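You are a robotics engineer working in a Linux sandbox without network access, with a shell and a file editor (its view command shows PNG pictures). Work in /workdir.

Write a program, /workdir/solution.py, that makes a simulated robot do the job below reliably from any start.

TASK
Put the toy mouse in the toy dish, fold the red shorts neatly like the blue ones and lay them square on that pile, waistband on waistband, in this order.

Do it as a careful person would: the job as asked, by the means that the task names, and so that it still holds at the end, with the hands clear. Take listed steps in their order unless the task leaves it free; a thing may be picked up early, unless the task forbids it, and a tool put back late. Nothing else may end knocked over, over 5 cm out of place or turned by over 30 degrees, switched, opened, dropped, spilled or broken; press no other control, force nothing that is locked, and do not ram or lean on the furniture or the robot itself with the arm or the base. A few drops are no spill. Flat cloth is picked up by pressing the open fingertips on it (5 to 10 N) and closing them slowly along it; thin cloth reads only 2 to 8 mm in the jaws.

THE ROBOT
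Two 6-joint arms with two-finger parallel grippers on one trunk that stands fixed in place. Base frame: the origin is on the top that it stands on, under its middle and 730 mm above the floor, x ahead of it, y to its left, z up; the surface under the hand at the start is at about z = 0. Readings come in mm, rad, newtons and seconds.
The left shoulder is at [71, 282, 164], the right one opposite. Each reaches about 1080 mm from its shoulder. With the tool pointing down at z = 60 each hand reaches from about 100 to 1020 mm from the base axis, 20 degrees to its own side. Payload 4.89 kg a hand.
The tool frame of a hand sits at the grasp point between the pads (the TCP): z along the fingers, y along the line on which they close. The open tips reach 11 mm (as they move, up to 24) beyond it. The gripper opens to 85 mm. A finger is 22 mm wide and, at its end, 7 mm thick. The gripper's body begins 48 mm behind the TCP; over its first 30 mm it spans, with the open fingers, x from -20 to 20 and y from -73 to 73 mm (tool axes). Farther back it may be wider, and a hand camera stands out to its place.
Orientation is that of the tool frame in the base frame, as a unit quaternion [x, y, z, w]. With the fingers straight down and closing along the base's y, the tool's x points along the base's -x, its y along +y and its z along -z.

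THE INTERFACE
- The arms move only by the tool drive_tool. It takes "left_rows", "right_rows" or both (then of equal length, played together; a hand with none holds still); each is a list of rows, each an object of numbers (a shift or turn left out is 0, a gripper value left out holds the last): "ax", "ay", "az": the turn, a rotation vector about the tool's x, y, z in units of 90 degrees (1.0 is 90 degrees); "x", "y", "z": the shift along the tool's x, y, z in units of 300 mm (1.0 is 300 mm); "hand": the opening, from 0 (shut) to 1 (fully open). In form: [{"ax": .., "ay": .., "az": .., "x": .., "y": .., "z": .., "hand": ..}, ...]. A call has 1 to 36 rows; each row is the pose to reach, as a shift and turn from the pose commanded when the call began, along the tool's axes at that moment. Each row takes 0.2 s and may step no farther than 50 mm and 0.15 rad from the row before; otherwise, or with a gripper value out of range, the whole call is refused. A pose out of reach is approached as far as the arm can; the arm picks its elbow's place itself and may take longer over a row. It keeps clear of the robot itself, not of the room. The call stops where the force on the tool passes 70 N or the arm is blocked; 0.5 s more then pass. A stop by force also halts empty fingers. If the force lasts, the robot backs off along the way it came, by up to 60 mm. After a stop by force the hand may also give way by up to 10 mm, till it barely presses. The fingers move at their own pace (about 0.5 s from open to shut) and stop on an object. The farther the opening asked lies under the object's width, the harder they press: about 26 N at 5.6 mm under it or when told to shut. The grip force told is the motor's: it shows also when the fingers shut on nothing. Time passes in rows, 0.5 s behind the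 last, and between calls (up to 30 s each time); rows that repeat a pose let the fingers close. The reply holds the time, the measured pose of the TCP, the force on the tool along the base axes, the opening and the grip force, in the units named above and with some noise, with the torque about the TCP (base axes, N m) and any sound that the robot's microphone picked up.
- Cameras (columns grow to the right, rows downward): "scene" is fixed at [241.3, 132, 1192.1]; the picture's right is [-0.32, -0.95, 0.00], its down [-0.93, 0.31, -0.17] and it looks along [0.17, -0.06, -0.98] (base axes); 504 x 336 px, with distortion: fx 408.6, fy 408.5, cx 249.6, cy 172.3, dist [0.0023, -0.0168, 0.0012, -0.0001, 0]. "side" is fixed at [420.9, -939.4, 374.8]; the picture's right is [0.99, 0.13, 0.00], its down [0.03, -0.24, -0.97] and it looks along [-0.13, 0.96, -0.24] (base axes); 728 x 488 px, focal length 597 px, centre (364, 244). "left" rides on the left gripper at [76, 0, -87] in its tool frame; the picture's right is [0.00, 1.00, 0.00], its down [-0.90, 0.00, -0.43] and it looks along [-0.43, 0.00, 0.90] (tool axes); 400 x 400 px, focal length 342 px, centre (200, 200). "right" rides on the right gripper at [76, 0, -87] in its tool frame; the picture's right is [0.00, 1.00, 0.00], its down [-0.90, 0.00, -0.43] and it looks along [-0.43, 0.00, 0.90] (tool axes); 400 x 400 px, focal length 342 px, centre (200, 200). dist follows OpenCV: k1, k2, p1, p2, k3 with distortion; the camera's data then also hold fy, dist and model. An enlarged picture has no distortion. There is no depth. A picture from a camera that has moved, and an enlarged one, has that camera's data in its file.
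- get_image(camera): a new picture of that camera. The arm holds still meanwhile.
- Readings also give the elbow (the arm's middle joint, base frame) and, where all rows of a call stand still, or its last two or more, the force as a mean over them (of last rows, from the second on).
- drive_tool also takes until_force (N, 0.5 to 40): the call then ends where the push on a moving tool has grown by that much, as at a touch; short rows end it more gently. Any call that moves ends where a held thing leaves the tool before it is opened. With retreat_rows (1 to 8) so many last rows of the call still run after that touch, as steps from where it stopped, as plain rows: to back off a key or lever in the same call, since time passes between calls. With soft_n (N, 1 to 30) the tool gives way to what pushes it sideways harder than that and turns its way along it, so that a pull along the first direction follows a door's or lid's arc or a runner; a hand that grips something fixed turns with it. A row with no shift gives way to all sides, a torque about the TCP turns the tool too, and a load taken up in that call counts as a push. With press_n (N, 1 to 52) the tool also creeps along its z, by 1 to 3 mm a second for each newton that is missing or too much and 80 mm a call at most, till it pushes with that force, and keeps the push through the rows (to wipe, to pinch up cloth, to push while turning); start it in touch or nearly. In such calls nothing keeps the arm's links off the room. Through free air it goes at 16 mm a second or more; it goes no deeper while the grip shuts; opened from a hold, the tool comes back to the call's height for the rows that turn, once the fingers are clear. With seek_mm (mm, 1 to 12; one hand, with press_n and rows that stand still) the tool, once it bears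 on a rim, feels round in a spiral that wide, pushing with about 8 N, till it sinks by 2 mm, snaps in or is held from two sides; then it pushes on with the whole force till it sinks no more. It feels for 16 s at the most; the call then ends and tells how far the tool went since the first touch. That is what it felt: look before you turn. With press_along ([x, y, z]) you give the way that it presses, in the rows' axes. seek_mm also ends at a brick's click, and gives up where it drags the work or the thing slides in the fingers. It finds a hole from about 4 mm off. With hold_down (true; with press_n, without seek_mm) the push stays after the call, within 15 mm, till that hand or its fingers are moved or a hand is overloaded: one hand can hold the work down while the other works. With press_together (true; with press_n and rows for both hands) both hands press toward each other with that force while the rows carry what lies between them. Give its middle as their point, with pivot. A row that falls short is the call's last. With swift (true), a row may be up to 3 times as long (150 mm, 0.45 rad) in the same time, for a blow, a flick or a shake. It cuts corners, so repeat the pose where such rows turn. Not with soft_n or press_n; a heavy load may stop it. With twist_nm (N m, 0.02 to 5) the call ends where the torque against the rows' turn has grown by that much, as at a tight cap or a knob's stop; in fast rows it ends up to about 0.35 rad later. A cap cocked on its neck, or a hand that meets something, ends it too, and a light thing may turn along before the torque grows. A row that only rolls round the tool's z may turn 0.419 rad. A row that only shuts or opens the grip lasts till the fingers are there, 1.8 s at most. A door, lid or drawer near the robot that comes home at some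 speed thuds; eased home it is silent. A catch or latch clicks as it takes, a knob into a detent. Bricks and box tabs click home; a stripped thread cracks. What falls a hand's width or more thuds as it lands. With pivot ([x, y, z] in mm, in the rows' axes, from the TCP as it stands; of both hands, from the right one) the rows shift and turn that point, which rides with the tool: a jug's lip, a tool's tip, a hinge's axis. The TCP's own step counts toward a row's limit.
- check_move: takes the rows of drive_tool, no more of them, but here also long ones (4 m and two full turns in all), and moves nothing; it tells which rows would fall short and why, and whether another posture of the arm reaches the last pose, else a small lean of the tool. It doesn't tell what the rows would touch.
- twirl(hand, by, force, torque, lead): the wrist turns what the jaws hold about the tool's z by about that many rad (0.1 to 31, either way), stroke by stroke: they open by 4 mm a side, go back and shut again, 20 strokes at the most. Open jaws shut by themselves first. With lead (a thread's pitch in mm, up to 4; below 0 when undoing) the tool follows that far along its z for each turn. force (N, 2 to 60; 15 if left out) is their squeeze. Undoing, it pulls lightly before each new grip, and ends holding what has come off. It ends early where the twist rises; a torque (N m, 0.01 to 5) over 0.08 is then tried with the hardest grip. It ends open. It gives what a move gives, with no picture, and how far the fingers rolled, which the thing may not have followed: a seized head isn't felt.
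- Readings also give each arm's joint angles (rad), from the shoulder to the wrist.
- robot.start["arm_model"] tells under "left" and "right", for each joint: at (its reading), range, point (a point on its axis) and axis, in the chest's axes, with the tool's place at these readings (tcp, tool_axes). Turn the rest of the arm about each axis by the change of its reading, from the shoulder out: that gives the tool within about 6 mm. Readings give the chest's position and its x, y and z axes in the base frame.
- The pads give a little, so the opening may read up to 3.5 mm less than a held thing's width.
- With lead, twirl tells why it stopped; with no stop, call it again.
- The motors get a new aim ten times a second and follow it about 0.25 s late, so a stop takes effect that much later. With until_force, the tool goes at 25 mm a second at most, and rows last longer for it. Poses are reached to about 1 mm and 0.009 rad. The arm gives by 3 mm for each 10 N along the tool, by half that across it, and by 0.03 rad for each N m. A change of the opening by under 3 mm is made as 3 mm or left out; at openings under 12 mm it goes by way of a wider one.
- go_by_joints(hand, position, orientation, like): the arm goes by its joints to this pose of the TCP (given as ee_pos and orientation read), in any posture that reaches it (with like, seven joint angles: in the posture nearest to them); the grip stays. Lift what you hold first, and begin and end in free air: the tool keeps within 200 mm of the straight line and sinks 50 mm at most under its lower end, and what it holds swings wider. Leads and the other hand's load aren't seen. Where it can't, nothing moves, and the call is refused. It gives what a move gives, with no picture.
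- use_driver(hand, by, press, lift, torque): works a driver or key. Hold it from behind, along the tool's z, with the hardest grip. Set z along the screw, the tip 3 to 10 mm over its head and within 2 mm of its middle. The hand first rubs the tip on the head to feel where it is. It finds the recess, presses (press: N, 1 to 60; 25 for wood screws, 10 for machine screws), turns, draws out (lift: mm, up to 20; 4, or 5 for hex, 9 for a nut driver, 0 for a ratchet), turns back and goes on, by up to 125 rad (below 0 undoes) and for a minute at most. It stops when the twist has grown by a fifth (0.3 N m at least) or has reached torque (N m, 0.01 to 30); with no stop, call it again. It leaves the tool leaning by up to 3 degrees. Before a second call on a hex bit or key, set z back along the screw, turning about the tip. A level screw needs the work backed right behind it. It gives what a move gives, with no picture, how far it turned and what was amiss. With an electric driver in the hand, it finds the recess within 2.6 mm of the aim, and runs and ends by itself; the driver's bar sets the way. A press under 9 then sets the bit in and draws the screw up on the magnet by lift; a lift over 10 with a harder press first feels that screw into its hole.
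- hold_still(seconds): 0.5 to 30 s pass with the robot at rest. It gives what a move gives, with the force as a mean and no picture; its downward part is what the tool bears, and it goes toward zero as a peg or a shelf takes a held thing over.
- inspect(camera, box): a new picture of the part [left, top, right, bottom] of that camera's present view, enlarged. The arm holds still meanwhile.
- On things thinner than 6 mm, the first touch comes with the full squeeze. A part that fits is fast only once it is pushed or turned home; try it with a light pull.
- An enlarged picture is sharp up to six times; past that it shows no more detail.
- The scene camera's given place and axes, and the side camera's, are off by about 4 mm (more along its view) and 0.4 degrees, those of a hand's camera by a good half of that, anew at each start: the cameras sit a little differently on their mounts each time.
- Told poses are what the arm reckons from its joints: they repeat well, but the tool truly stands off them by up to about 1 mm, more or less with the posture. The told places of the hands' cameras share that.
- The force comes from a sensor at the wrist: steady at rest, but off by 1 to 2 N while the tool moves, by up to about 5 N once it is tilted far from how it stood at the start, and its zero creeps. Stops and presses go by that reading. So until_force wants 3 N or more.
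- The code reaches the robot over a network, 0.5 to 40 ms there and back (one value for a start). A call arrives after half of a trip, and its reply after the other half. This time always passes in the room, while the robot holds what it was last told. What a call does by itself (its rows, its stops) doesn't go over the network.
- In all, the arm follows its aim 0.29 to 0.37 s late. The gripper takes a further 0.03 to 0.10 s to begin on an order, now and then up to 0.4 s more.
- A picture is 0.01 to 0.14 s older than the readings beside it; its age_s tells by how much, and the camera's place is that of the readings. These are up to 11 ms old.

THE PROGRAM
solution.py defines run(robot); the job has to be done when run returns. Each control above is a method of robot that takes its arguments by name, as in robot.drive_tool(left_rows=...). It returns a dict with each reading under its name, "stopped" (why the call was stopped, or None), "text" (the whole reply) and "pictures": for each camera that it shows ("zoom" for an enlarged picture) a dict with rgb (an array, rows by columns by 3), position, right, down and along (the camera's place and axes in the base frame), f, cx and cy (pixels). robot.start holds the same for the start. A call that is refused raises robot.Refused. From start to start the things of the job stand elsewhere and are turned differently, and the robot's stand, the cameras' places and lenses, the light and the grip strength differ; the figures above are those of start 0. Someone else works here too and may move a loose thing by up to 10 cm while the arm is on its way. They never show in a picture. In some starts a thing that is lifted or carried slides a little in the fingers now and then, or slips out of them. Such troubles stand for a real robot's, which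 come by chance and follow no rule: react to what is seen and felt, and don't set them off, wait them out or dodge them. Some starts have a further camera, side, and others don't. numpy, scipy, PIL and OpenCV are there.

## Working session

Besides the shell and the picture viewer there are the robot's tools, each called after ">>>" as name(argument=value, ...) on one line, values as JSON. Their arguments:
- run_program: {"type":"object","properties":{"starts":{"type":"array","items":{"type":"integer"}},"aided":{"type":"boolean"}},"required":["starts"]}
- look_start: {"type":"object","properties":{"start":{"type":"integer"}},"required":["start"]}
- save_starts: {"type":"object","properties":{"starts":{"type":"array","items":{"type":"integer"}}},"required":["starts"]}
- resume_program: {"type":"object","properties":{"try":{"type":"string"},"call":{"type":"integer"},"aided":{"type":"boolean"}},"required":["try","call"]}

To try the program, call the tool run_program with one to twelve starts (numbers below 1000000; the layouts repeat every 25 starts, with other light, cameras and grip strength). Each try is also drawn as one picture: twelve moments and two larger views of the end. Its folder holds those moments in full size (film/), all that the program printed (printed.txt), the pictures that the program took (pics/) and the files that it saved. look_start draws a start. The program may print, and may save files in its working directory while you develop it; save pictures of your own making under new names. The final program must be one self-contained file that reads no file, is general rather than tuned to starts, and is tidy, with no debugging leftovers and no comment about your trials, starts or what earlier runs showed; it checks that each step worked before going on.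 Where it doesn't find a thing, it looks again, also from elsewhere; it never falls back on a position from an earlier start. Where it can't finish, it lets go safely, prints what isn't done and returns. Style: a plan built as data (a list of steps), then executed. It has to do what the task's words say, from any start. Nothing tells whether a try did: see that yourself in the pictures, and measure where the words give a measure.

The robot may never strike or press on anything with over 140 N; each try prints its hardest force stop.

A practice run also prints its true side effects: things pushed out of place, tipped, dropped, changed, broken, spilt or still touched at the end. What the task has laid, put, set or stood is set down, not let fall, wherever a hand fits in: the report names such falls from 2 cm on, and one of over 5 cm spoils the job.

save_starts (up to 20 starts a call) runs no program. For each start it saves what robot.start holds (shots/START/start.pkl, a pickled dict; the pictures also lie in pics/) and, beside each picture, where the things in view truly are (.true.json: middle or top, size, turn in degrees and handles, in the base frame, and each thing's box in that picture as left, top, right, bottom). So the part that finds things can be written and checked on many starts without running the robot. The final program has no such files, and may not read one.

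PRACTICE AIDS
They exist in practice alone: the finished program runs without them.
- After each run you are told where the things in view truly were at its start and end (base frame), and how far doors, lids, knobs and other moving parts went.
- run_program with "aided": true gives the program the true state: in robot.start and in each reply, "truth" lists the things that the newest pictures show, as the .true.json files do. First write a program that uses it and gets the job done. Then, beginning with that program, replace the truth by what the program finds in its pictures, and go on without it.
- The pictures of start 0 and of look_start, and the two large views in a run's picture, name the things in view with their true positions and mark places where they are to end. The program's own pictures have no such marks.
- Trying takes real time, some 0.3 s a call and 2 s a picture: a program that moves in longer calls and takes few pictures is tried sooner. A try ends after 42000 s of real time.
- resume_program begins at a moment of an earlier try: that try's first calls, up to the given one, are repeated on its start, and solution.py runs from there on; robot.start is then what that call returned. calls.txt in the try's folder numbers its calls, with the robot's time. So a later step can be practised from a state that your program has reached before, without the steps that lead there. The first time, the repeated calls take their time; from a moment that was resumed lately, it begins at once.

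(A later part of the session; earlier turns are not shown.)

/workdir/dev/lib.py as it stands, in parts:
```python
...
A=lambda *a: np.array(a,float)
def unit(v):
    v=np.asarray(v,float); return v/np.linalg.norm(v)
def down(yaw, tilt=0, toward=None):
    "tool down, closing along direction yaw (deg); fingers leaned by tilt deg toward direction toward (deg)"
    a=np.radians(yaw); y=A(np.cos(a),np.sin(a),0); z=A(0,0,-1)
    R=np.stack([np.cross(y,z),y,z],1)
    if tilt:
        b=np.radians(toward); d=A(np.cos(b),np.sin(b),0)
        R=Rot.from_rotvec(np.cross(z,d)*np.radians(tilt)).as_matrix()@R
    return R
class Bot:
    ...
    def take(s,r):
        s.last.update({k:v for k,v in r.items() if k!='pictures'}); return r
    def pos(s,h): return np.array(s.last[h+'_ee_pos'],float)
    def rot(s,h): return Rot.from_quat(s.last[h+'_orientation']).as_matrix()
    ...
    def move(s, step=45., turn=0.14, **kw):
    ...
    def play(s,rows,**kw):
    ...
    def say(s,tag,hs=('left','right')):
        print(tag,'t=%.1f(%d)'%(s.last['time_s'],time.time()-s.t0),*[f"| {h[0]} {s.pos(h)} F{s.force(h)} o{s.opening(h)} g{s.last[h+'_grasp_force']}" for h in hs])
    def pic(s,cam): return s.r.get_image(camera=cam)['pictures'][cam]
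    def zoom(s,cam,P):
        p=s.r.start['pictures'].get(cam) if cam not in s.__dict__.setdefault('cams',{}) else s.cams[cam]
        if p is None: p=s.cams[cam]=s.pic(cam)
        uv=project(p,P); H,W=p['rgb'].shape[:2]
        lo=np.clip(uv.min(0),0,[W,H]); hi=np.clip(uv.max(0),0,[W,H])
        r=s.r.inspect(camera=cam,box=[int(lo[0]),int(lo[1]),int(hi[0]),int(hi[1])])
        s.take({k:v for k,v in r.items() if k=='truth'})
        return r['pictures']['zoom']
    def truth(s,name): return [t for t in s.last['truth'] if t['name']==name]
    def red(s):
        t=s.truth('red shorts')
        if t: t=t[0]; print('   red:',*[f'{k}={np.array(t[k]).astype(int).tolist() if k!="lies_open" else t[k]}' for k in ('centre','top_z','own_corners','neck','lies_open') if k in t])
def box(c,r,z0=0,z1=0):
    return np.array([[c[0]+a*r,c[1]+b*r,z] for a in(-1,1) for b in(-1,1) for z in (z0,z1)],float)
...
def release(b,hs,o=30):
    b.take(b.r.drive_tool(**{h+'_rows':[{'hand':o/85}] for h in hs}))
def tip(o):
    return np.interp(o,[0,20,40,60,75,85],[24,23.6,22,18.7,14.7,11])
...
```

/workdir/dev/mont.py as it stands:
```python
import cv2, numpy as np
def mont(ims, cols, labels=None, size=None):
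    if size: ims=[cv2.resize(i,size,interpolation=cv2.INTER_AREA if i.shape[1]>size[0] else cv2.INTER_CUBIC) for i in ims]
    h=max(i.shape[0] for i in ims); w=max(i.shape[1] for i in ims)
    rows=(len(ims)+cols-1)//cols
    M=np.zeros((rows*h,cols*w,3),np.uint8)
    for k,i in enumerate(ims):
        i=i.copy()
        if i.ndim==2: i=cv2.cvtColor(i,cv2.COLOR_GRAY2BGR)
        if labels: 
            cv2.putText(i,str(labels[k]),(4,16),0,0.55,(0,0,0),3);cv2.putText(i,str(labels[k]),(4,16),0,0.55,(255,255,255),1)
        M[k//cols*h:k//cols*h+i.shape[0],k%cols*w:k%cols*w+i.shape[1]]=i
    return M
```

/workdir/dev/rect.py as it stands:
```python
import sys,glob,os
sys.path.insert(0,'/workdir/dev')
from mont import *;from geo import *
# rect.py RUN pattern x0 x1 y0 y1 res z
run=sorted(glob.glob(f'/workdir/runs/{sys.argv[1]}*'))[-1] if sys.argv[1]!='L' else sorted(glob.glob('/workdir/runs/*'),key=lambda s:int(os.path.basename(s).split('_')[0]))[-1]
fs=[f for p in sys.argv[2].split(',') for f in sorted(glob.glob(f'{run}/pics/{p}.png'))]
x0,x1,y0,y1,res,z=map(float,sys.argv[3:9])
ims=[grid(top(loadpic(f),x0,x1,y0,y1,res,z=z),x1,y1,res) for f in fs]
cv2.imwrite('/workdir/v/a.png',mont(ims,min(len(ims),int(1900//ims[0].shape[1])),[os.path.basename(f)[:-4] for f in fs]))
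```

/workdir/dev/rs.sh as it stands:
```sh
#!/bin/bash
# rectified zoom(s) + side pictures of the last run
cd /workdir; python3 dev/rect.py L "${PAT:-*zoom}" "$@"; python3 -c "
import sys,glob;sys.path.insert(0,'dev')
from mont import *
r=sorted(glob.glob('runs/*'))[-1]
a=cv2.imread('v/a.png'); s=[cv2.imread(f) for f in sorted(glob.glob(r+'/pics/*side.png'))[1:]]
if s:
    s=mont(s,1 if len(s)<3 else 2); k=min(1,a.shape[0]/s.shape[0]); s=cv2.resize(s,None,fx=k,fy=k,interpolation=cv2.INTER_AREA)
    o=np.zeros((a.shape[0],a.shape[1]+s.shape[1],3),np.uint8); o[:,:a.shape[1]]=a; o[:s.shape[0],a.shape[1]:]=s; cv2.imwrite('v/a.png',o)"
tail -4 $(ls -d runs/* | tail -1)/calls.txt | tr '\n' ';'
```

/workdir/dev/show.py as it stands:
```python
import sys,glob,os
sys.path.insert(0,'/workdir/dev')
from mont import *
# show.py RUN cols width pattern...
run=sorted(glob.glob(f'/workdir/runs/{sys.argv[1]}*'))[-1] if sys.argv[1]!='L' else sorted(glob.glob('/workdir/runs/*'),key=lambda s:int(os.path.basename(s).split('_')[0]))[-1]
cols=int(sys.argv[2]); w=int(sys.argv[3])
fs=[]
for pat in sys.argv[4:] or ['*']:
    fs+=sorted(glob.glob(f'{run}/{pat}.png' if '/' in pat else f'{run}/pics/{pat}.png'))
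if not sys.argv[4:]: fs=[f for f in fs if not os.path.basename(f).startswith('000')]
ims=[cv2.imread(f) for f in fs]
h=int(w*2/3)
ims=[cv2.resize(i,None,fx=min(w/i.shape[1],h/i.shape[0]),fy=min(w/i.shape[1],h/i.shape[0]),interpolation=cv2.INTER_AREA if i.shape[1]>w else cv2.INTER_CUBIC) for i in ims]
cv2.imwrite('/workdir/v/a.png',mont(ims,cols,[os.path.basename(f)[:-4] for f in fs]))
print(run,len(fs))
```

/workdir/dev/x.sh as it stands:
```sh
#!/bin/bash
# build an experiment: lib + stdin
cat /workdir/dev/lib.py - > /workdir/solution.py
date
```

```bash
cd /workdir; dev/rs.sh 70 470 -300 100 0.6 20
```

```text
50 121.6 s drive_tool;51 121.6 s get_image;52 121.6 s inspect;53 121.7 s get_image;
```

View /workdir/v/a.png

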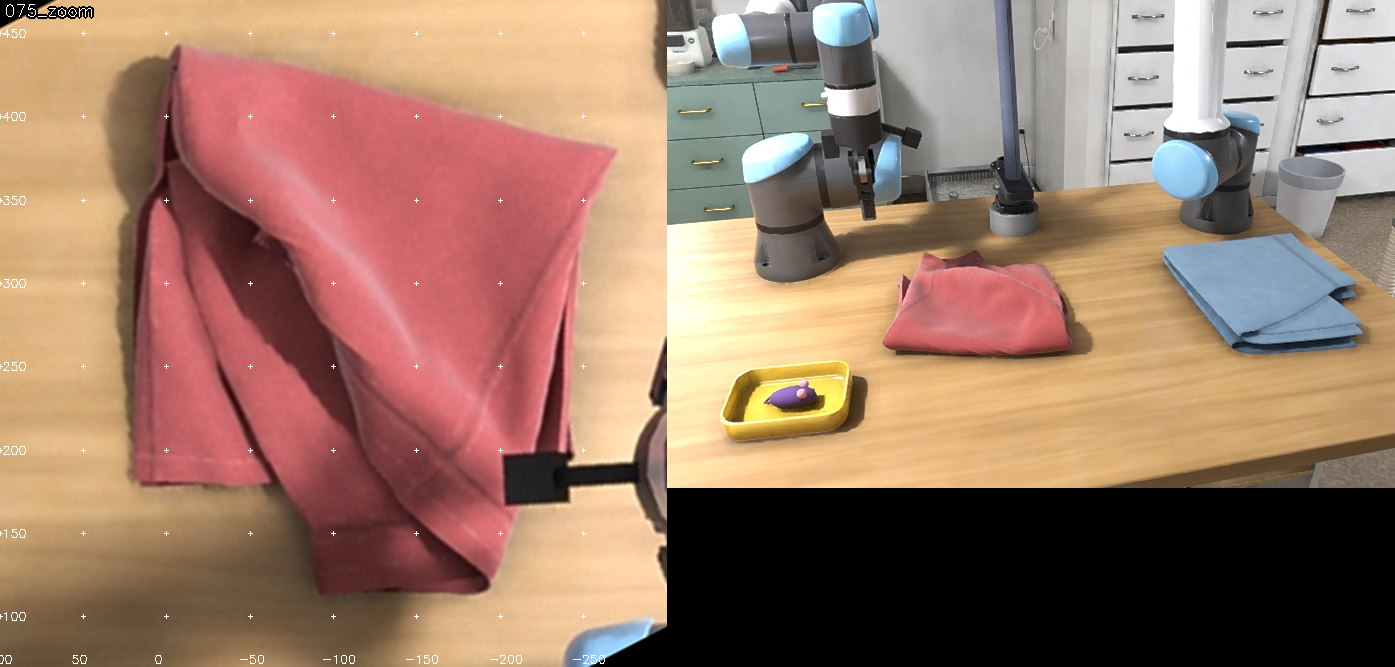

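```bash
cd /workdir; sed -i "s/\[1:\]\]/]/" dev/rs.sh; ls runs/014_start4/pics; python3 -c "
import cv2,glob
a=cv2.imread(sorted(glob.glob('runs/014*/pics/*side.png'))[-1])[220:488,180:460]
cv2.imwrite('v/a.png',cv2.resize(a,None,fx=3,fy=3,interpolation=cv2.INTER_CUBIC))"
```

```text
061_scene.json
061_scene.png
062_zoom.json
062_zoom.png
063_side.json
063_side.png
```

View /workdir/v/a.png

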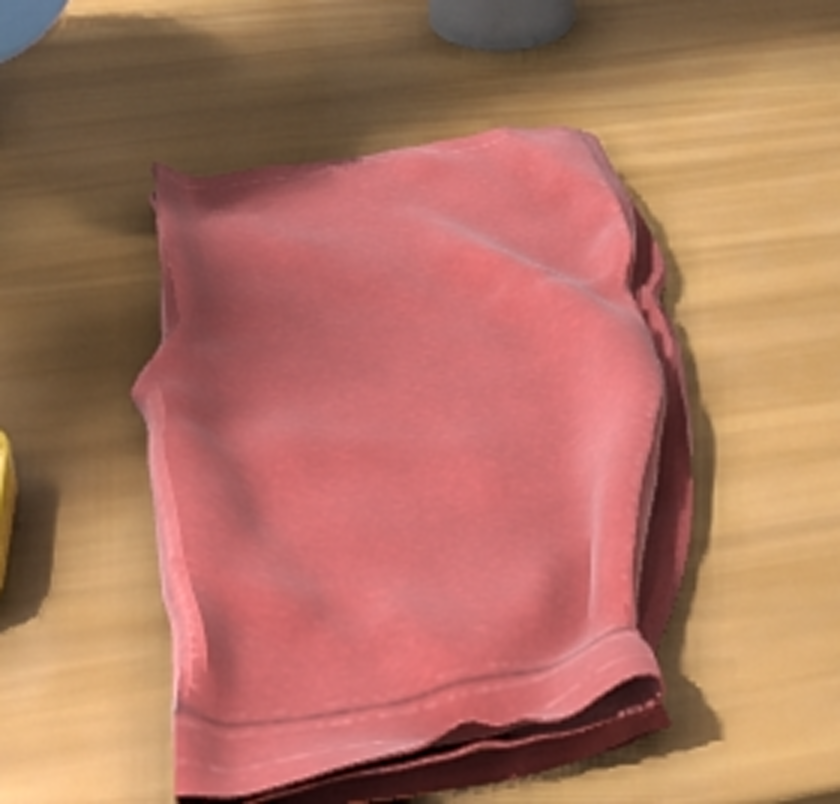

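```bash
cd /workdir; cat >> dev/lib.py <<'E'
def edgepinch(b,spec,f=6,rate=7,z=0,tilt=12,share=0.5):
    "spec: hand -> (edge point xy, inward heading deg, bite mm, flip). Outer finger on the table, inner on the cloth"
    plan={}
    for h,(p,a,bite,flip) in spec.items():
        d=A(np.cos(np.radians(a)),np.sin(np.radians(a)),0); o=bite+14
        R=down(a+180*flip,tilt,a); p=A(p[0],p[1],z)
        def at(q,d=d,R=R,p=p,o=o):
            # outer finger's tip slides along the table
            y=R[:,1]*np.sign(R[:,1]@d)
            foot=p+d*(-14+(o-q)*share)
            return foot+y*q/2-R[:,2]*tip(q)+A(0,0,7*np.sin(np.radians(tilt)))
        plan[h]=(at,R,o)
    b.move(**{h:[(at(o)+A(0,0,80),R,o),(at(o)+A(0,0,2),R,o)] for h,(at,R,o) in plan.items()}); b.say('down',spec)
    r=b.take(b.r.drive_tool(**{h+'_rows':[{'hand':o/85}]*2 for h,(at,R,o) in plan.items()},press_n=f)); b.say('pressed',spec)
    n=int(np.ceil((max(o for at,R,o in plan.values())-20)/rate))
    rows={h:[(b.pos(h)+at(q)-at(o),R,q) for q in [o+(20-o)*i/n for i in range(1,n+1)]] for h,(at,R,o) in plan.items()}
    b.play(rows,press_n=f); b.say('closing',spec)
    b.take(b.r.drive_tool(**{h+'_rows':[{'hand':0,'z':-0.002},{'hand':0,'z':-0.004},{'hand':0,'z':-0.006},{'hand':0,'z':-0.02},{'hand':0,'z':-0.08}] for h in spec})); b.say('closed',spec)
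E
dev/x.sh <<'E'
def run(robot):
    b=Bot(robot); b.say('start')
    b.move(left=[(A(380,60,250),down(90),50)],right=[(A(380,-280,250),down(90),50)])
    edgepinch(b,dict(left=((372,8),-90,36,1),right=((384,-256),90,36,0)),share=.8)
    RL,RR=b.rot('left'),b.rot('right'); l0,r0=b.pos('left'),b.pos('right')
    c=(l0+r0)/2; c[2]=0; u=(l0-r0)*A(1,1,0); w0=np.linalg.norm(u)/2; u=unit(u); a=A(u[1],-u[0],0)
    def go(*pts,**kw):
        b.move(left=[(c+a*s+u*w+A(0,0,z),RL) for s,z,w in pts],right=[(c+a*s-u*w+A(0,0,z),RR) for s,z,w in pts],**kw)
    w=w0+8
    go((60,200,w),(200,330,w)); b.say('up'); b.red(); b.pic('side')
    go((170,270,w),(-60,70,w),(-120,42,w)); b.say('laid')
    release(b,['left','right'],40)
    b.move(left=[(b.pos('left')+A(-10,20,80),None),(A(500,600,350),None)],right=[(b.pos('right')+A(-10,-20,80),None),(A(450,-750,350),None)]); b.say('away')
    b.zoom('scene',box([400,-120],190)); b.red(); print(b.truth('red shorts'))
    b.pic('side')
E
```

```text
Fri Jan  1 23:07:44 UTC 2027
```

>>> resume_program(try="014_start4", call=41, aided=true)

```text
start 4: the program ran to its end; ended at 122 s after 13 calls; force stops 0; side effects: none; picture: runs/016_start4/film.png
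truly, at the start (base frame, mm): toy mouse middle [399.0, 373.0, 45.0], turned 126.0 degrees; toy dish top [469.0, -388.0, 4.0], turned 86.0 degrees; red shorts middle [326.0, -19.0, 34.0], its own corners (two of the hem, then the upper outer ends) [[372.0, -13.0, 1.0], [321.0, 106.0, 1.0], [223.0, 70.0, 5.0], [247.0, -77.0, 2.0]], the middle of its top edge [281.0, 46.0, 1.0], 18% lying open; folded blue shorts middle [358.0, 372.0, 24.0], turned 2.0 degrees; folded blue shorts middle [372.0, 354.0, 8.0], turned 0.0 degrees; toy dish middle [469.0, -388.0, 15.0], turned 86.0 degrees
truly, at the end (base frame, mm): toy mouse middle [469.0, -387.0, 17.0], turned 86.0 degrees; toy dish top [469.0, -388.0, 4.0], turned 86.0 degrees; red shorts middle [343.0, -109.0, 10.0], its own corners (two of the hem, then the upper outer ends) [[381.0, 39.0, 12.0], [352.0, 16.0, 1.0], [516.0, -57.0, 30.0], [514.0, -62.0, 1.0]], the middle of its top edge [523.0, -241.0, 11.0], 33% lying open; folded blue shorts middle [358.0, 372.0, 24.0], turned 2.0 degrees
start t=98.0(0) | l [501.2 600.5 348.6] F[-0.2 -0.2  0. ] o30.4 g0.1 | r [ 448.8 -751.3  348.5] F[0.  0.4 0.5] o30.4 g0.0
down t=103.8(5) | l [371.4   2.4  28. ] F[ 0.9 -0.9  0.2] o50.4 g0.1 | r [ 383.2 -250.1   28.9] F[ 0.5 -0.5  0. ] o50.4 g0.1
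pressed t=104.8(9) | l [371.7   1.5  26.4] F[-1.1  0.5  6. ] o50.8 g0.6 | r [ 383.3 -249.8   26.4] F[-0.1 -0.7  3.9] o50.8 g0.4
closing t=106.5(20) | l [371.5  -6.4  26.7] F[0.9 1.7 3.5] o18.1 g1.2 | r [ 383.3 -241.4   26.5] F[-0.5 -2.2  4.2] o18.3 g0.8
closed t=109.3(46) | l [371.7  -4.1  48.9] F[ 1.3 -9.5 -0.4] o4.8 g22.2 | r [ 382.3 -243.    48.1] F[ 0.3  7.8 -0.8] o4.3 g22.1
up t=111.7(66) | l [570.6   8.  328.6] F[  0.6 -12.1  -0.8] o4.1 g21.9 | r [ 583.7 -238.7  328.7] F[-0.7 10.6 -1.7] o4.3 g21.7
   red: centre=[595, -124, 208] top_z=326 own_corners=[[553, 13, 138], [522, 8, 146], [677, -74, 70], [643, -72, 62]] neck=[679, -252, 71] lies_open=0.17
laid t=114.5(89) | l [253.6  -1.9  44.5] F[  2.6 -24.9   0.7] o4.3 g21.5 | r [ 269.8 -255.5   46.4] F[-0.6 23.7  0.1] o5.2 g21.5
away t=122.2(120) | l [497.3 597.3 373.7] F[ 0.2 -0.9  0.3] o40.7 g0.1 | r [ 444.3 -747.   376.9] F[ 0.6 -0.2 -0.8] o40.5 g0.0
   red: centre=[343, -109, 10] top_z=42 own_corners=[[381, 39, 12], [352, 16, 1], [516, -57, 30], [514, -62, 1]] neck=[523, -241, 11] lies_open=0.33
[{'name': 'red shorts', 'centre': [343.0, -109.0, 10.0], 'corners': [[518.0, -49.0, 8.0], [215.0, 44.0, 8.0], [213.0, -228.0, 29.0], [523.0, -241.0, 11.0]], 'top_z': 42.0, 'own_corners': [[381.0, 39.0, 12.0], [352.0, 16.0, 1.0], [516.0, -57.0, 30.0], [514.0, -62.0, 1.0]], 'lies_open': 0.33, 'neck': [523.0, -241.0, 11.0]}]
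```

```bash
cd /workdir; dev/rs.sh 200 600 -320 80 0.6 20
```

```text
51 122.2 s drive_tool;52 122.2 s get_image;53 122.2 s inspect;54 122.2 s get_image;
```

View /workdir/v/a.png

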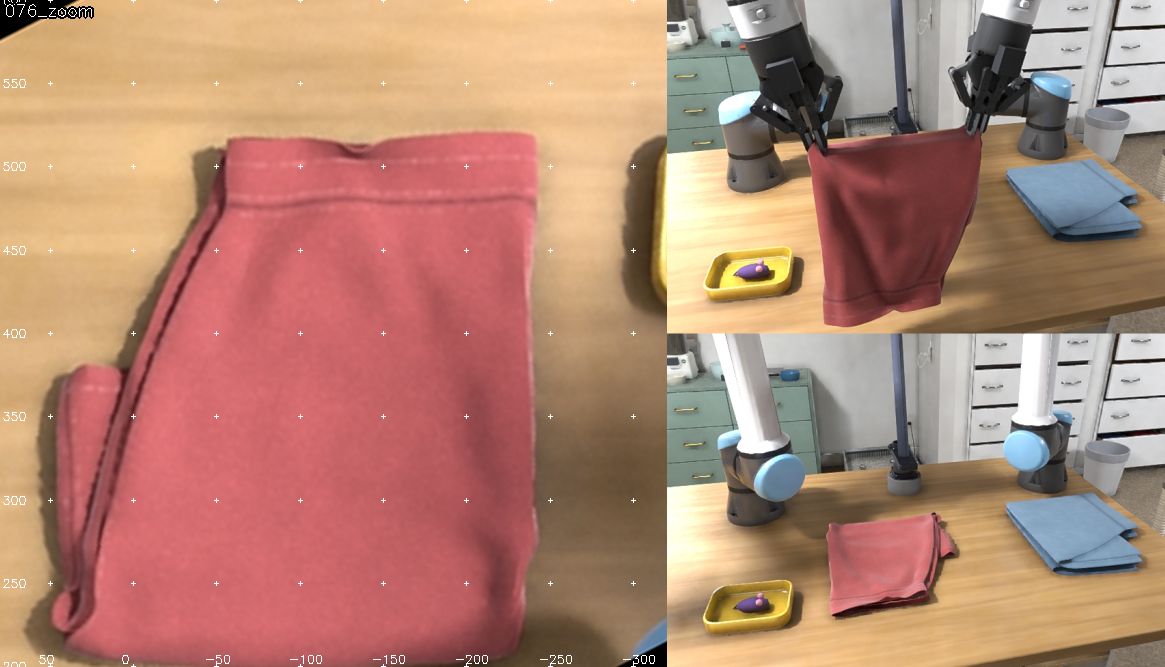

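```bash
cd /workdir; dev/x.sh <<'E'
def run(robot):
    b=Bot(robot); b.say('start')
    b.move(left=[(A(230,-60,250),down(0),60)])
    edgepinch(b,dict(left=((203,-98),0,50,0)),share=.8,tilt=20)
    R0=b.rot('left'); p=b.pos('left')
    b.move(left=[(p+A(60,0,150),R0),(A(400,-98,370),down(0))]); b.say('up'); b.red(); b.pic('side')
    R=down(90)
    b.move(left=[(A(350,300,380),R),(A(350,560,380),R)]); b.pic('side')
    b.move(left=[(A(350,530,330),R),(A(350,300,120),down(90,20,90)),(A(350,245,75),down(90,20,90))]); b.say('laid'); b.pic('side')
    release(b,['left'],40)
    b.move(left=[(b.pos('left')+A(0,-40,60),None),(A(500,-100,350),None)]); b.say('away')
    b.zoom('scene',box([360,370],190)); b.red(); print(b.truth('red shorts'))
    b.pic('side')
E
```

```text
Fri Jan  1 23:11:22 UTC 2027
```

>>> resume_program(try="016_start4", call=51, aided=true)

```text
start 4: the program ran to its end; ended at 148 s after 16 calls; force stops 0; side effects: none; picture: runs/017_start4/film.png
truly, at the start (base frame, mm): toy mouse middle [399.0, 373.0, 45.0], turned 126.0 degrees; toy dish top [469.0, -388.0, 4.0], turned 86.0 degrees; red shorts middle [326.0, -19.0, 34.0], its own corners (two of the hem, then the upper outer ends) [[372.0, -13.0, 1.0], [321.0, 106.0, 1.0], [223.0, 70.0, 5.0], [247.0, -77.0, 2.0]], the middle of its top edge [281.0, 46.0, 1.0], 18% lying open; folded blue shorts middle [358.0, 372.0, 24.0], turned 2.0 degrees; folded blue shorts middle [372.0, 354.0, 8.0], turned 0.0 degrees; toy dish middle [469.0, -388.0, 15.0], turned 86.0 degrees
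truly, at the end (base frame, mm): toy mouse middle [469.0, -387.0, 17.0], turned 86.0 degrees; toy dish top [469.0, -388.0, 4.0], turned 86.0 degrees; red shorts middle [357.0, 374.0, 45.0], its own corners (two of the hem, then the upper outer ends) [[304.0, 414.0, 34.0], [334.0, 382.0, 33.0], [274.0, 526.0, 41.0], [294.0, 519.0, 5.0]], the middle of its top edge [458.0, 555.0, 25.0], 28% lying open
start t=122.2(0) | l [497.5 597.5 373.7] F[ 0.2 -0.9  0.3] o40.7 g0.1 | r [ 444.5 -746.9  377.2] F[ 0.6 -0.2 -0.8] o40.5 g0.0
down t=128.2(3) | l [213.5 -97.6  32.3] F[-0.6 -1.4  0.6] o64.8 g0.0
pressed t=129.2(4) | l [215.1 -97.9  29.4] F[-0.6 -0.6  1.6] o64.8 g0.4
closing t=131.2(16) | l [227.4 -97.8  27.9] F[-2.5 -1.   5.1] o18.1 g3.7
closed t=133.2(34) | l [219.2 -97.4  48.4] F[ 0.9 -1.2  0. ] o6.9 g15.0
up t=136.2(56) | l [401.2 -98.2 370.4] F[-0.5 -0.3 -2.8] o5.2 g21.9 | r [ 444.6 -746.9  377.1] F[ 0.5 -0.1 -0.9] o40.5 g0.1
   red: centre=[394, -107, 219] top_z=372 own_corners=[[398, -38, 149], [365, -69, 184], [458, -77, 73], [414, -60, 54]] neck=[413, -179, 37] lies_open=0.09
laid t=143.5(116) | l [349.2 245.6  75.2] F[-0.6  3.7  0.8] o5.6 g22.1 | r [ 444.5 -746.8  377.2] F[ 0.3  0.  -0.7] o40.5 g0.1
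away t=148.2(130) | l [501.4 -98.2 352. ] F[-1.7  0.1 -0.6] o40.7 g0.0 | r [ 444.7 -746.4  377.2] F[ 0.4 -0.4 -0.4] o40.5 g0.1
   red: centre=[357, 374, 45] top_z=73 own_corners=[[304, 414, 34], [334, 382, 33], [274, 526, 41], [294, 519, 5]] neck=[458, 555, 25] lies_open=0.28
[{'name': 'red shorts', 'centre': [357.0, 374.0, 45.0], 'corners': [[458.0, 555.0, 25.0], [274.0, 526.0, 41.0], [236.0, 259.0, 45.0], [480.0, 273.0, 38.0]], 'top_z': 73.0, 'own_corners': [[304.0, 414.0, 34.0], [334.0, 382.0, 33.0], [274.0, 526.0, 41.0], [294.0, 519.0, 5.0]], 'lies_open': 0.28, 'neck': [458.0, 555.0, 25.0]}]
```

```bash
cd /workdir; python3 dev/show.py L 3 640 '*side' '*zoom'
```

```text
/workdir/runs/017_start4 5
```

View /workdir/v/a.png

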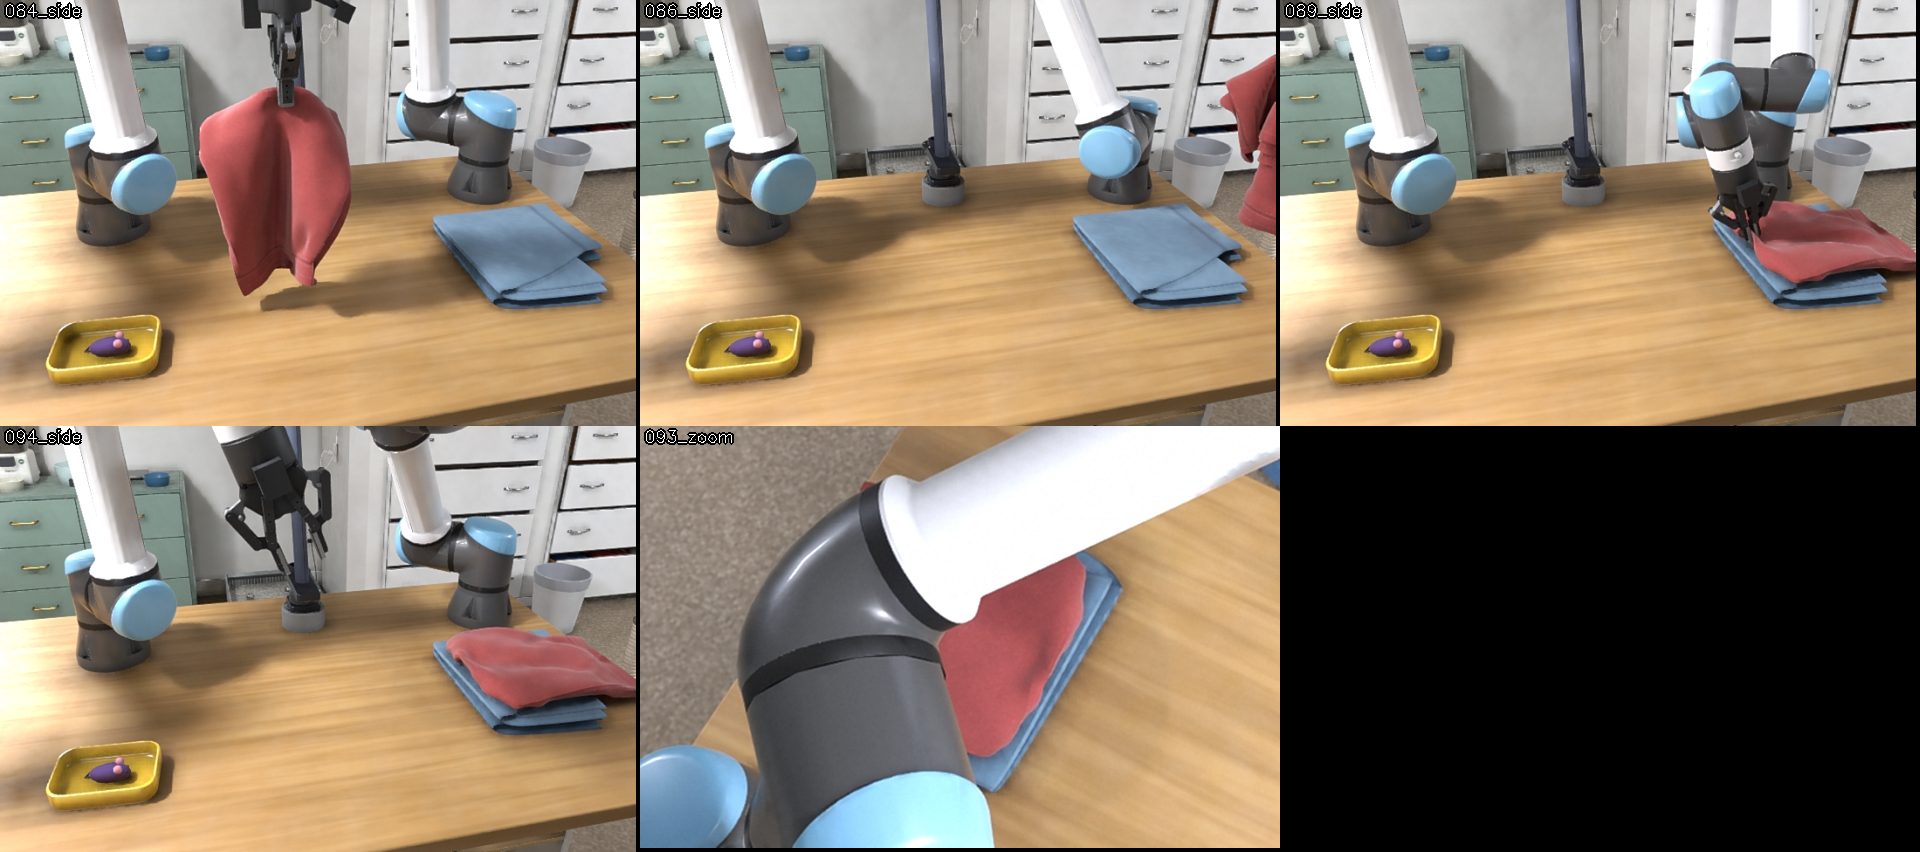

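```bash
cd /workdir; dev/x.sh <<'E'
def run(robot):
    b=Bot(robot); b.say('start')
    a=A(-0.999,-0.043,0); w=A(652,-150,0); hd=182.5
    b.move(right=[(A(600,-250,250),down(2.5),40)])
    edgepinch(b,dict(right=(w,hd,36,1)),share=.9,tilt=20); b.red(); b.pic('right')
    def P(s,z,t): return (w+a*s+A(0,0,z),down(2.5,t,hd))
    b.move(right=[P(50,100,15),P(150,200,10),P(270,245,0)],step=35); b.red(); b.pic('side')
    b.move(right=[P(400,200,-15),P(470,125,-25)],step=35); b.red(); b.pic('side')
    b.move(right=[P(505,45,-25)],step=35); b.say('folded'); b.red()
    release(b,['right'])
    b.move(right=[(b.pos('right')+A(-10,0,80),None),(A(350,-200,250),down(2.5)),(A(450,-750,350),None)]); b.say('away')
    b.zoom('scene',box([280,-110],190)); b.red(); print(b.truth('red shorts'))
E
```

```text
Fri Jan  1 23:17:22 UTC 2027
```

>>> resume_program(try="014_start4", call=41, aided=true)

```text
start 4: the program ran to its end; ended at 121 s after 15 calls; force stops 0; side effects: none; picture: runs/018_start4/film.png
truly, at the start (base frame, mm): toy mouse middle [399.0, 373.0, 45.0], turned 126.0 degrees; toy dish top [469.0, -388.0, 4.0], turned 86.0 degrees; red shorts middle [326.0, -19.0, 34.0], its own corners (two of the hem, then the upper outer ends) [[372.0, -13.0, 1.0], [321.0, 106.0, 1.0], [223.0, 70.0, 5.0], [247.0, -77.0, 2.0]], the middle of its top edge [281.0, 46.0, 1.0], 18% lying open; folded blue shorts middle [358.0, 372.0, 24.0], turned 2.0 degrees; folded blue shorts middle [372.0, 354.0, 8.0], turned 0.0 degrees; toy dish middle [469.0, -388.0, 15.0], turned 86.0 degrees
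truly, at the end (base frame, mm): toy mouse middle [469.0, -387.0, 17.0], turned 86.0 degrees; toy dish top [469.0, -388.0, 4.0], turned 86.0 degrees; red shorts middle [280.0, -134.0, 14.0], its own corners (two of the hem, then the upper outer ends) [[182.0, 4.0, 2.0], [185.0, 10.0, 8.0], [121.0, -95.0, 6.0], [219.0, -174.0, 48.0]], the middle of its top edge [198.0, -244.0, 24.0], 28% lying open; folded blue shorts middle [358.0, 372.0, 24.0], turned 2.0 degrees; toy fish middle [503.0, -1015.0, 13.0], turned 175.0 degrees; folded blue shorts middle [372.0, 354.0, 8.0], turned 0.0 degrees
start t=98.0(0) | l [501.2 600.5 348.6] F[-0.2 -0.2  0. ] o30.4 g0.1 | r [ 448.8 -751.3  348.5] F[0.  0.4 0.5] o30.4 g0.0
down t=104.5(5) | r [ 648.9 -148.6   32.1] F[-1.5  0.3  0.5] o50.4 g0.1
pressed t=105.5(7) | r [ 648.1 -148.9   29.3] F[0.2 1.7 5.6] o50.8 g1.0
closing t=107.1(14) | r [ 636.1 -149.4   27.5] F[1.1 0.3 3.1] o18.8 g1.0
closed t=109.1(27) | r [ 643.8 -149.4   48.5] F[-2.1  0.7 -0.2] o5.2 g15.1
   red: centre=[425, -126, 9] top_z=53 own_corners=[[182, 4, 2], [185, 10, 9], [648, -62, 41], [648, -76, 2]] neck=[662, -243, 28] lies_open=0.47
   red: centre=[356, -130, 61] top_z=246 own_corners=[[182, 4, 2], [185, 10, 9], [393, -75, 233], [445, -160, 169]] neck=[443, -207, 199] lies_open=0.3
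   red: centre=[286, -133, 27] top_z=127 own_corners=[[182, 4, 2], [185, 10, 8], [147, -96, 89], [261, -170, 83]] neck=[233, -236, 95] lies_open=0.25
folded t=115.3(68) | l [502.  600.6 348.6] F[-0.2 -0.3 -0.4] o30.4 g0.1 | r [ 162.3 -170.2   77.8] F[ 0.9 -1.1  0.6] o5.2 g15.4
   red: centre=[282, -133, 18] top_z=82 own_corners=[[182, 4, 2], [185, 10, 8], [130, -93, 44], [240, -167, 57]] neck=[208, -240, 52] lies_open=0.26
away t=120.9(85) | l [502.  600.7 348.6] F[-0.1 -0.1  0.3] o30.4 g0.1 | r [ 450.8 -749.2  349.9] F[-0.5  0.7  0.1] o30.0 g0.0
   red: centre=[280, -134, 14] top_z=66 own_corners=[[182, 4, 2], [185, 10, 8], [121, -95, 6], [219, -174, 48]] neck=[198, -244, 24] lies_open=0.28
[{'name': 'red shorts', 'centre': [280.0, -134.0, 14.0], 'corners': [[186.0, 22.0, 2.0], [139.0, -211.0, 14.0], [389.0, -269.0, 14.0], [376.0, 11.0, 10.0]], 'top_z': 66.0, 'own_corners': [[182.0, 4.0, 2.0], [185.0, 10.0, 8.0], [121.0, -95.0, 6.0], [219.0, -174.0, 48.0]], 'lies_open': 0.28, 'neck': [198.0, -244.0, 24.0]}]
```

```bash
cd /workdir; dev/rs.sh 70 470 -300 100 0.55 20
```

```text
53 116.3 s drive_tool;54 120.9 s drive_tool;55 120.9 s get_image;56 121.0 s inspect;
```

View /workdir/v/a.png

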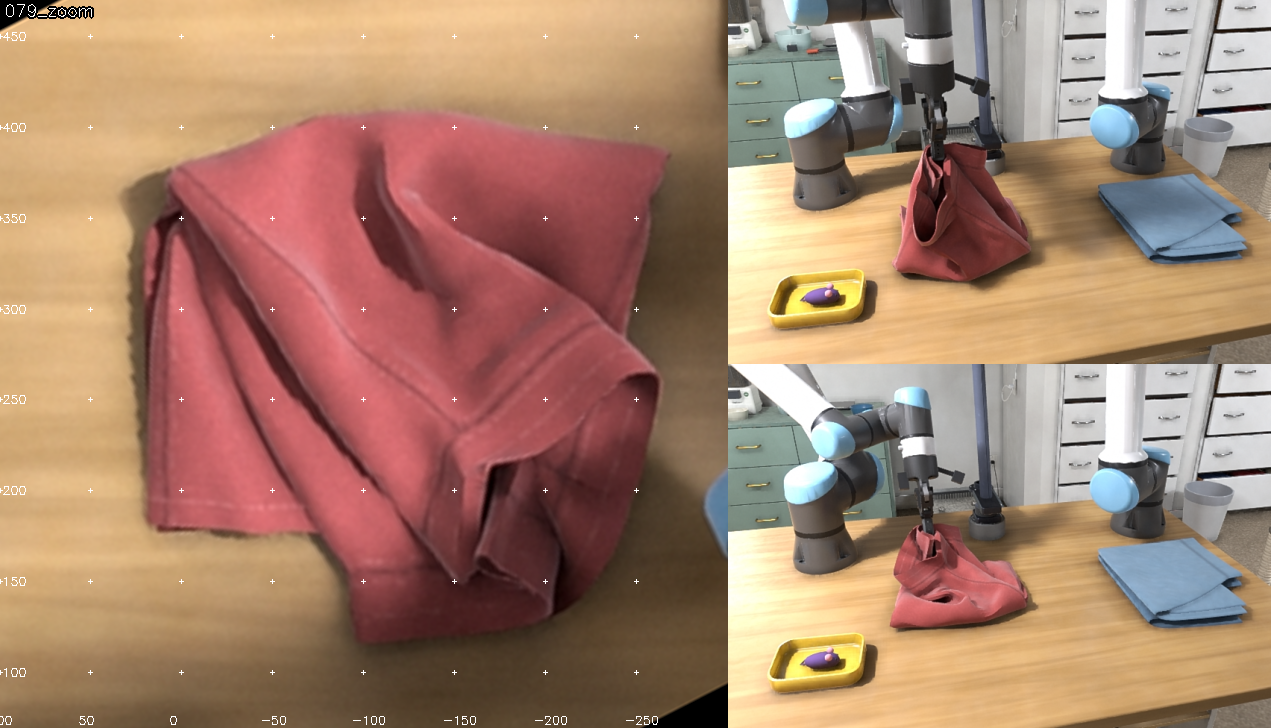

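```bash
cd /workdir; cat > dev/lay.py <<'E'
import json,glob,numpy as np
def layouts():
    L={}
    for s in range(25):
        T=[t for f in sorted(glob.glob(f'/workdir/shots/{s}/pics/*.true.json')) for t in json.load(open(f))['things']]
        m=[t for t in T if t['name']=='toy mouse'][0]; d=[t for t in T if t['name']=='toy dish' and 'top' in t][0]
        r=[t for t in T if t['name']=='red shorts'][0]
        yaw=m['yaw']-124.; a=np.radians(yaw); rr=np.array([np.cos(a),np.sin(a)]); w=np.array([-rr[1],rr[0]])
        c=np.array(m['centre'][:2])-41*rr+0.4*w
        b=[t for t in T if t['name'].startswith('folded') and t['centre'][2]>20]
        if b: c=np.array(b[0]['centre'][:2]); yaw=b[0]['yaw']
        L[s]=dict(c=c,yaw=yaw,r=rr,w=w,dish=np.array(d['top'][:2]),dyaw=d['yaw'],heap=np.array(r['centre'][:2]),own=np.array(r['own_corners']))
    return L
if __name__=='__main__':
    BL,BR=np.array([60,420]),np.array([60,-420])
    for s,l in layouts().items():
        o=l['c']-158*l['r']-139*l['w']; P=lambda r,w:o+r*l['r']+w*l['w']
        f=lambda p:(int((p-o)@l['r']),int((p-o)@l['w']))
        print(s,int(l['yaw']),'R->Fc,Fs,Ws',*[int(np.linalg.norm(P(*q)-BR)) for q in [(0,0),(285,0),(186,275)]],'| L->Fc,N,Ho',*[int(np.linalg.norm(P(*q)-BL)) for q in [(0,0),(0,275),(300,205)]],'| in pile frame: BL',f(BL),'BR',f(BR),'pole',f(np.zeros(2)),'dish',f(l['dish']),'heap',f(l['heap']))
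E
python3 dev/lay.py
```

```text
0 -42 R->Fc,Fs,Ws 922 924 1188 | L->Fc,N,Ho 514 706 877 | in pile frame: BL (-425, -288) BR (136, -912) pole (-189, -640) dish (161, -667) heap (-23, -261)
1 -37 R->Fc,Fs,Ws 910 918 1179 | L->Fc,N,Ho 451 638 814 | in pile frame: BL (-387, -232) BR (117, -902) pole (-182, -603) dish (206, -646) heap (-24, -243)
2 -43 R->Fc,Fs,Ws 844 804 1081 | L->Fc,N,Ho 367 561 730 | in pile frame: BL (-314, -189) BR (258, -804) pole (-72, -537) dish (131, -605) heap (26, -239)
3 -47 R->Fc,Fs,Ws 1012 951 1235 | L->Fc,N,Ho 460 703 810 | in pile frame: BL (-264, -376) BR (350, -949) pole (2, -706) dish (389, -611) heap (99, -284)
4 2 R->Fc,Fs,Ws 663 785 982 | L->Fc,N,Ho 240 158 438 | in pile frame: BL (-138, 197) BR (-167, -642) pole (-212, -220) dish (242, -624) heap (112, -250)
5 9 R->Fc,Fs,Ws 835 968 1160 | L->Fc,N,Ho 153 276 476 | in pile frame: BL (-147, 41) BR (-278, -788) pole (-272, -363) dish (152, -626) heap (79, -227)
6 -50 R->Fc,Fs,Ws 886 842 1120 | L->Fc,N,Ho 476 684 838 | in pile frame: BL (-367, -302) BR (275, -842) pole (-84, -618) dish (337, -582) heap (41, -246)
7 -41 R->Fc,Fs,Ws 885 889 1152 | L->Fc,N,Ho 486 667 849 | in pile frame: BL (-422, -242) BR (128, -876) pole (-191, -598) dish (137, -543) heap (-33, -226)
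8 9 R->Fc,Fs,Ws 696 899 1028 | L->Fc,N,Ho 401 292 596 | in pile frame: BL (-292, 276) BR (-423, -553) pole (-417, -129) dish (182, -573) heap (-72, -216)
9 12 R->Fc,Fs,Ws 696 869 1027 | L->Fc,N,Ho 261 170 457 | in pile frame: BL (-157, 209) BR (-331, -612) pole (-303, -189) dish (201, -700) heap (31, -234)
10 -8 R->Fc,Fs,Ws 738 854 1056 | L->Fc,N,Ho 321 338 605 | in pile frame: BL (-299, 116) BR (-182, -715) pole (-300, -308) dish (391, -659) heap (55, -252)
11 -43 R->Fc,Fs,Ws 963 939 1212 | L->Fc,N,Ho 476 693 837 | in pile frame: BL (-350, -322) BR (222, -937) pole (-108, -671) dish (279, -673) heap (72, -269)
12 -45 R->Fc,Fs,Ws 982 939 1218 | L->Fc,N,Ho 461 691 819 | in pile frame: BL (-306, -345) BR (287, -939) pole (-52, -684) dish (256, -635) heap (150, -242)
13 -49 R->Fc,Fs,Ws 905 850 1132 | L->Fc,N,Ho 441 659 802 | in pile frame: BL (-323, -299) BR (310, -850) pole (-46, -620) dish (263, -617) heap (89, -295)
14 -54 R->Fc,Fs,Ws 923 824 1114 | L->Fc,N,Ho 406 648 759 | in pile frame: BL (-241, -327) BR (446, -808) pole (68, -617) dish (434, -536) heap (129, -265)
15 -42 R->Fc,Fs,Ws 899 856 1135 | L->Fc,N,Ho 371 584 733 | in pile frame: BL (-289, -232) BR (272, -856) pole (-52, -584) dish (306, -580) heap (89, -271)
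16 -37 R->Fc,Fs,Ws 820 803 1073 | L->Fc,N,Ho 339 510 699 | in pile frame: BL (-314, -127) BR (190, -798) pole (-110, -498) dish (255, -566) heap (8, -236)
17 -38 R->Fc,Fs,Ws 992 972 1244 | L->Fc,N,Ho 448 671 808 | in pile frame: BL (-317, -316) BR (211, -969) pole (-99, -680) dish (231, -716) heap (104, -262)
18 13 R->Fc,Fs,Ws 641 825 973 | L->Fc,N,Ho 303 141 446 | in pile frame: BL (-141, 268) BR (-330, -549) pole (-294, -127) dish (168, -654) heap (5, -205)
19 6 R->Fc,Fs,Ws 733 925 1065 | L->Fc,N,Ho 402 331 629 | in pile frame: BL (-329, 231) BR (-416, -603) pole (-432, -180) dish (80, -712) heap (-42, -233)
20 -48 R->Fc,Fs,Ws 1019 942 1229 | L->Fc,N,Ho 430 682 774 | in pile frame: BL (-215, -372) BR (408, -934) pole (55, -697) dish (344, -559) heap (125, -260)
21 3 R->Fc,Fs,Ws 1252 1352 1569 | L->Fc,N,Ho 461 702 812 | in pile frame: BL (-271, -373) BR (-315, -1212) pole (-353, -789) dish (166, -650) heap (42, -260)
22 3 R->Fc,Fs,Ws 652 820 982 | L->Fc,N,Ho 355 248 549 | in pile frame: BL (-247, 255) BR (-291, -583) pole (-329, -160) dish (196, -681) heap (20, -261)
23 15 R->Fc,Fs,Ws 707 928 1036 | L->Fc,N,Ho 420 290 597 | in pile frame: BL (-288, 306) BR (-492, -508) pole (-448, -86) dish (122, -599) heap (-124, -181)
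24 5 R->Fc,Fs,Ws 669 847 1000 | L->Fc,N,Ho 363 259 560 | in pile frame: BL (-258, 255) BR (-331, -581) pole (-354, -157) dish (220, -694) heap (-65, -247)
```

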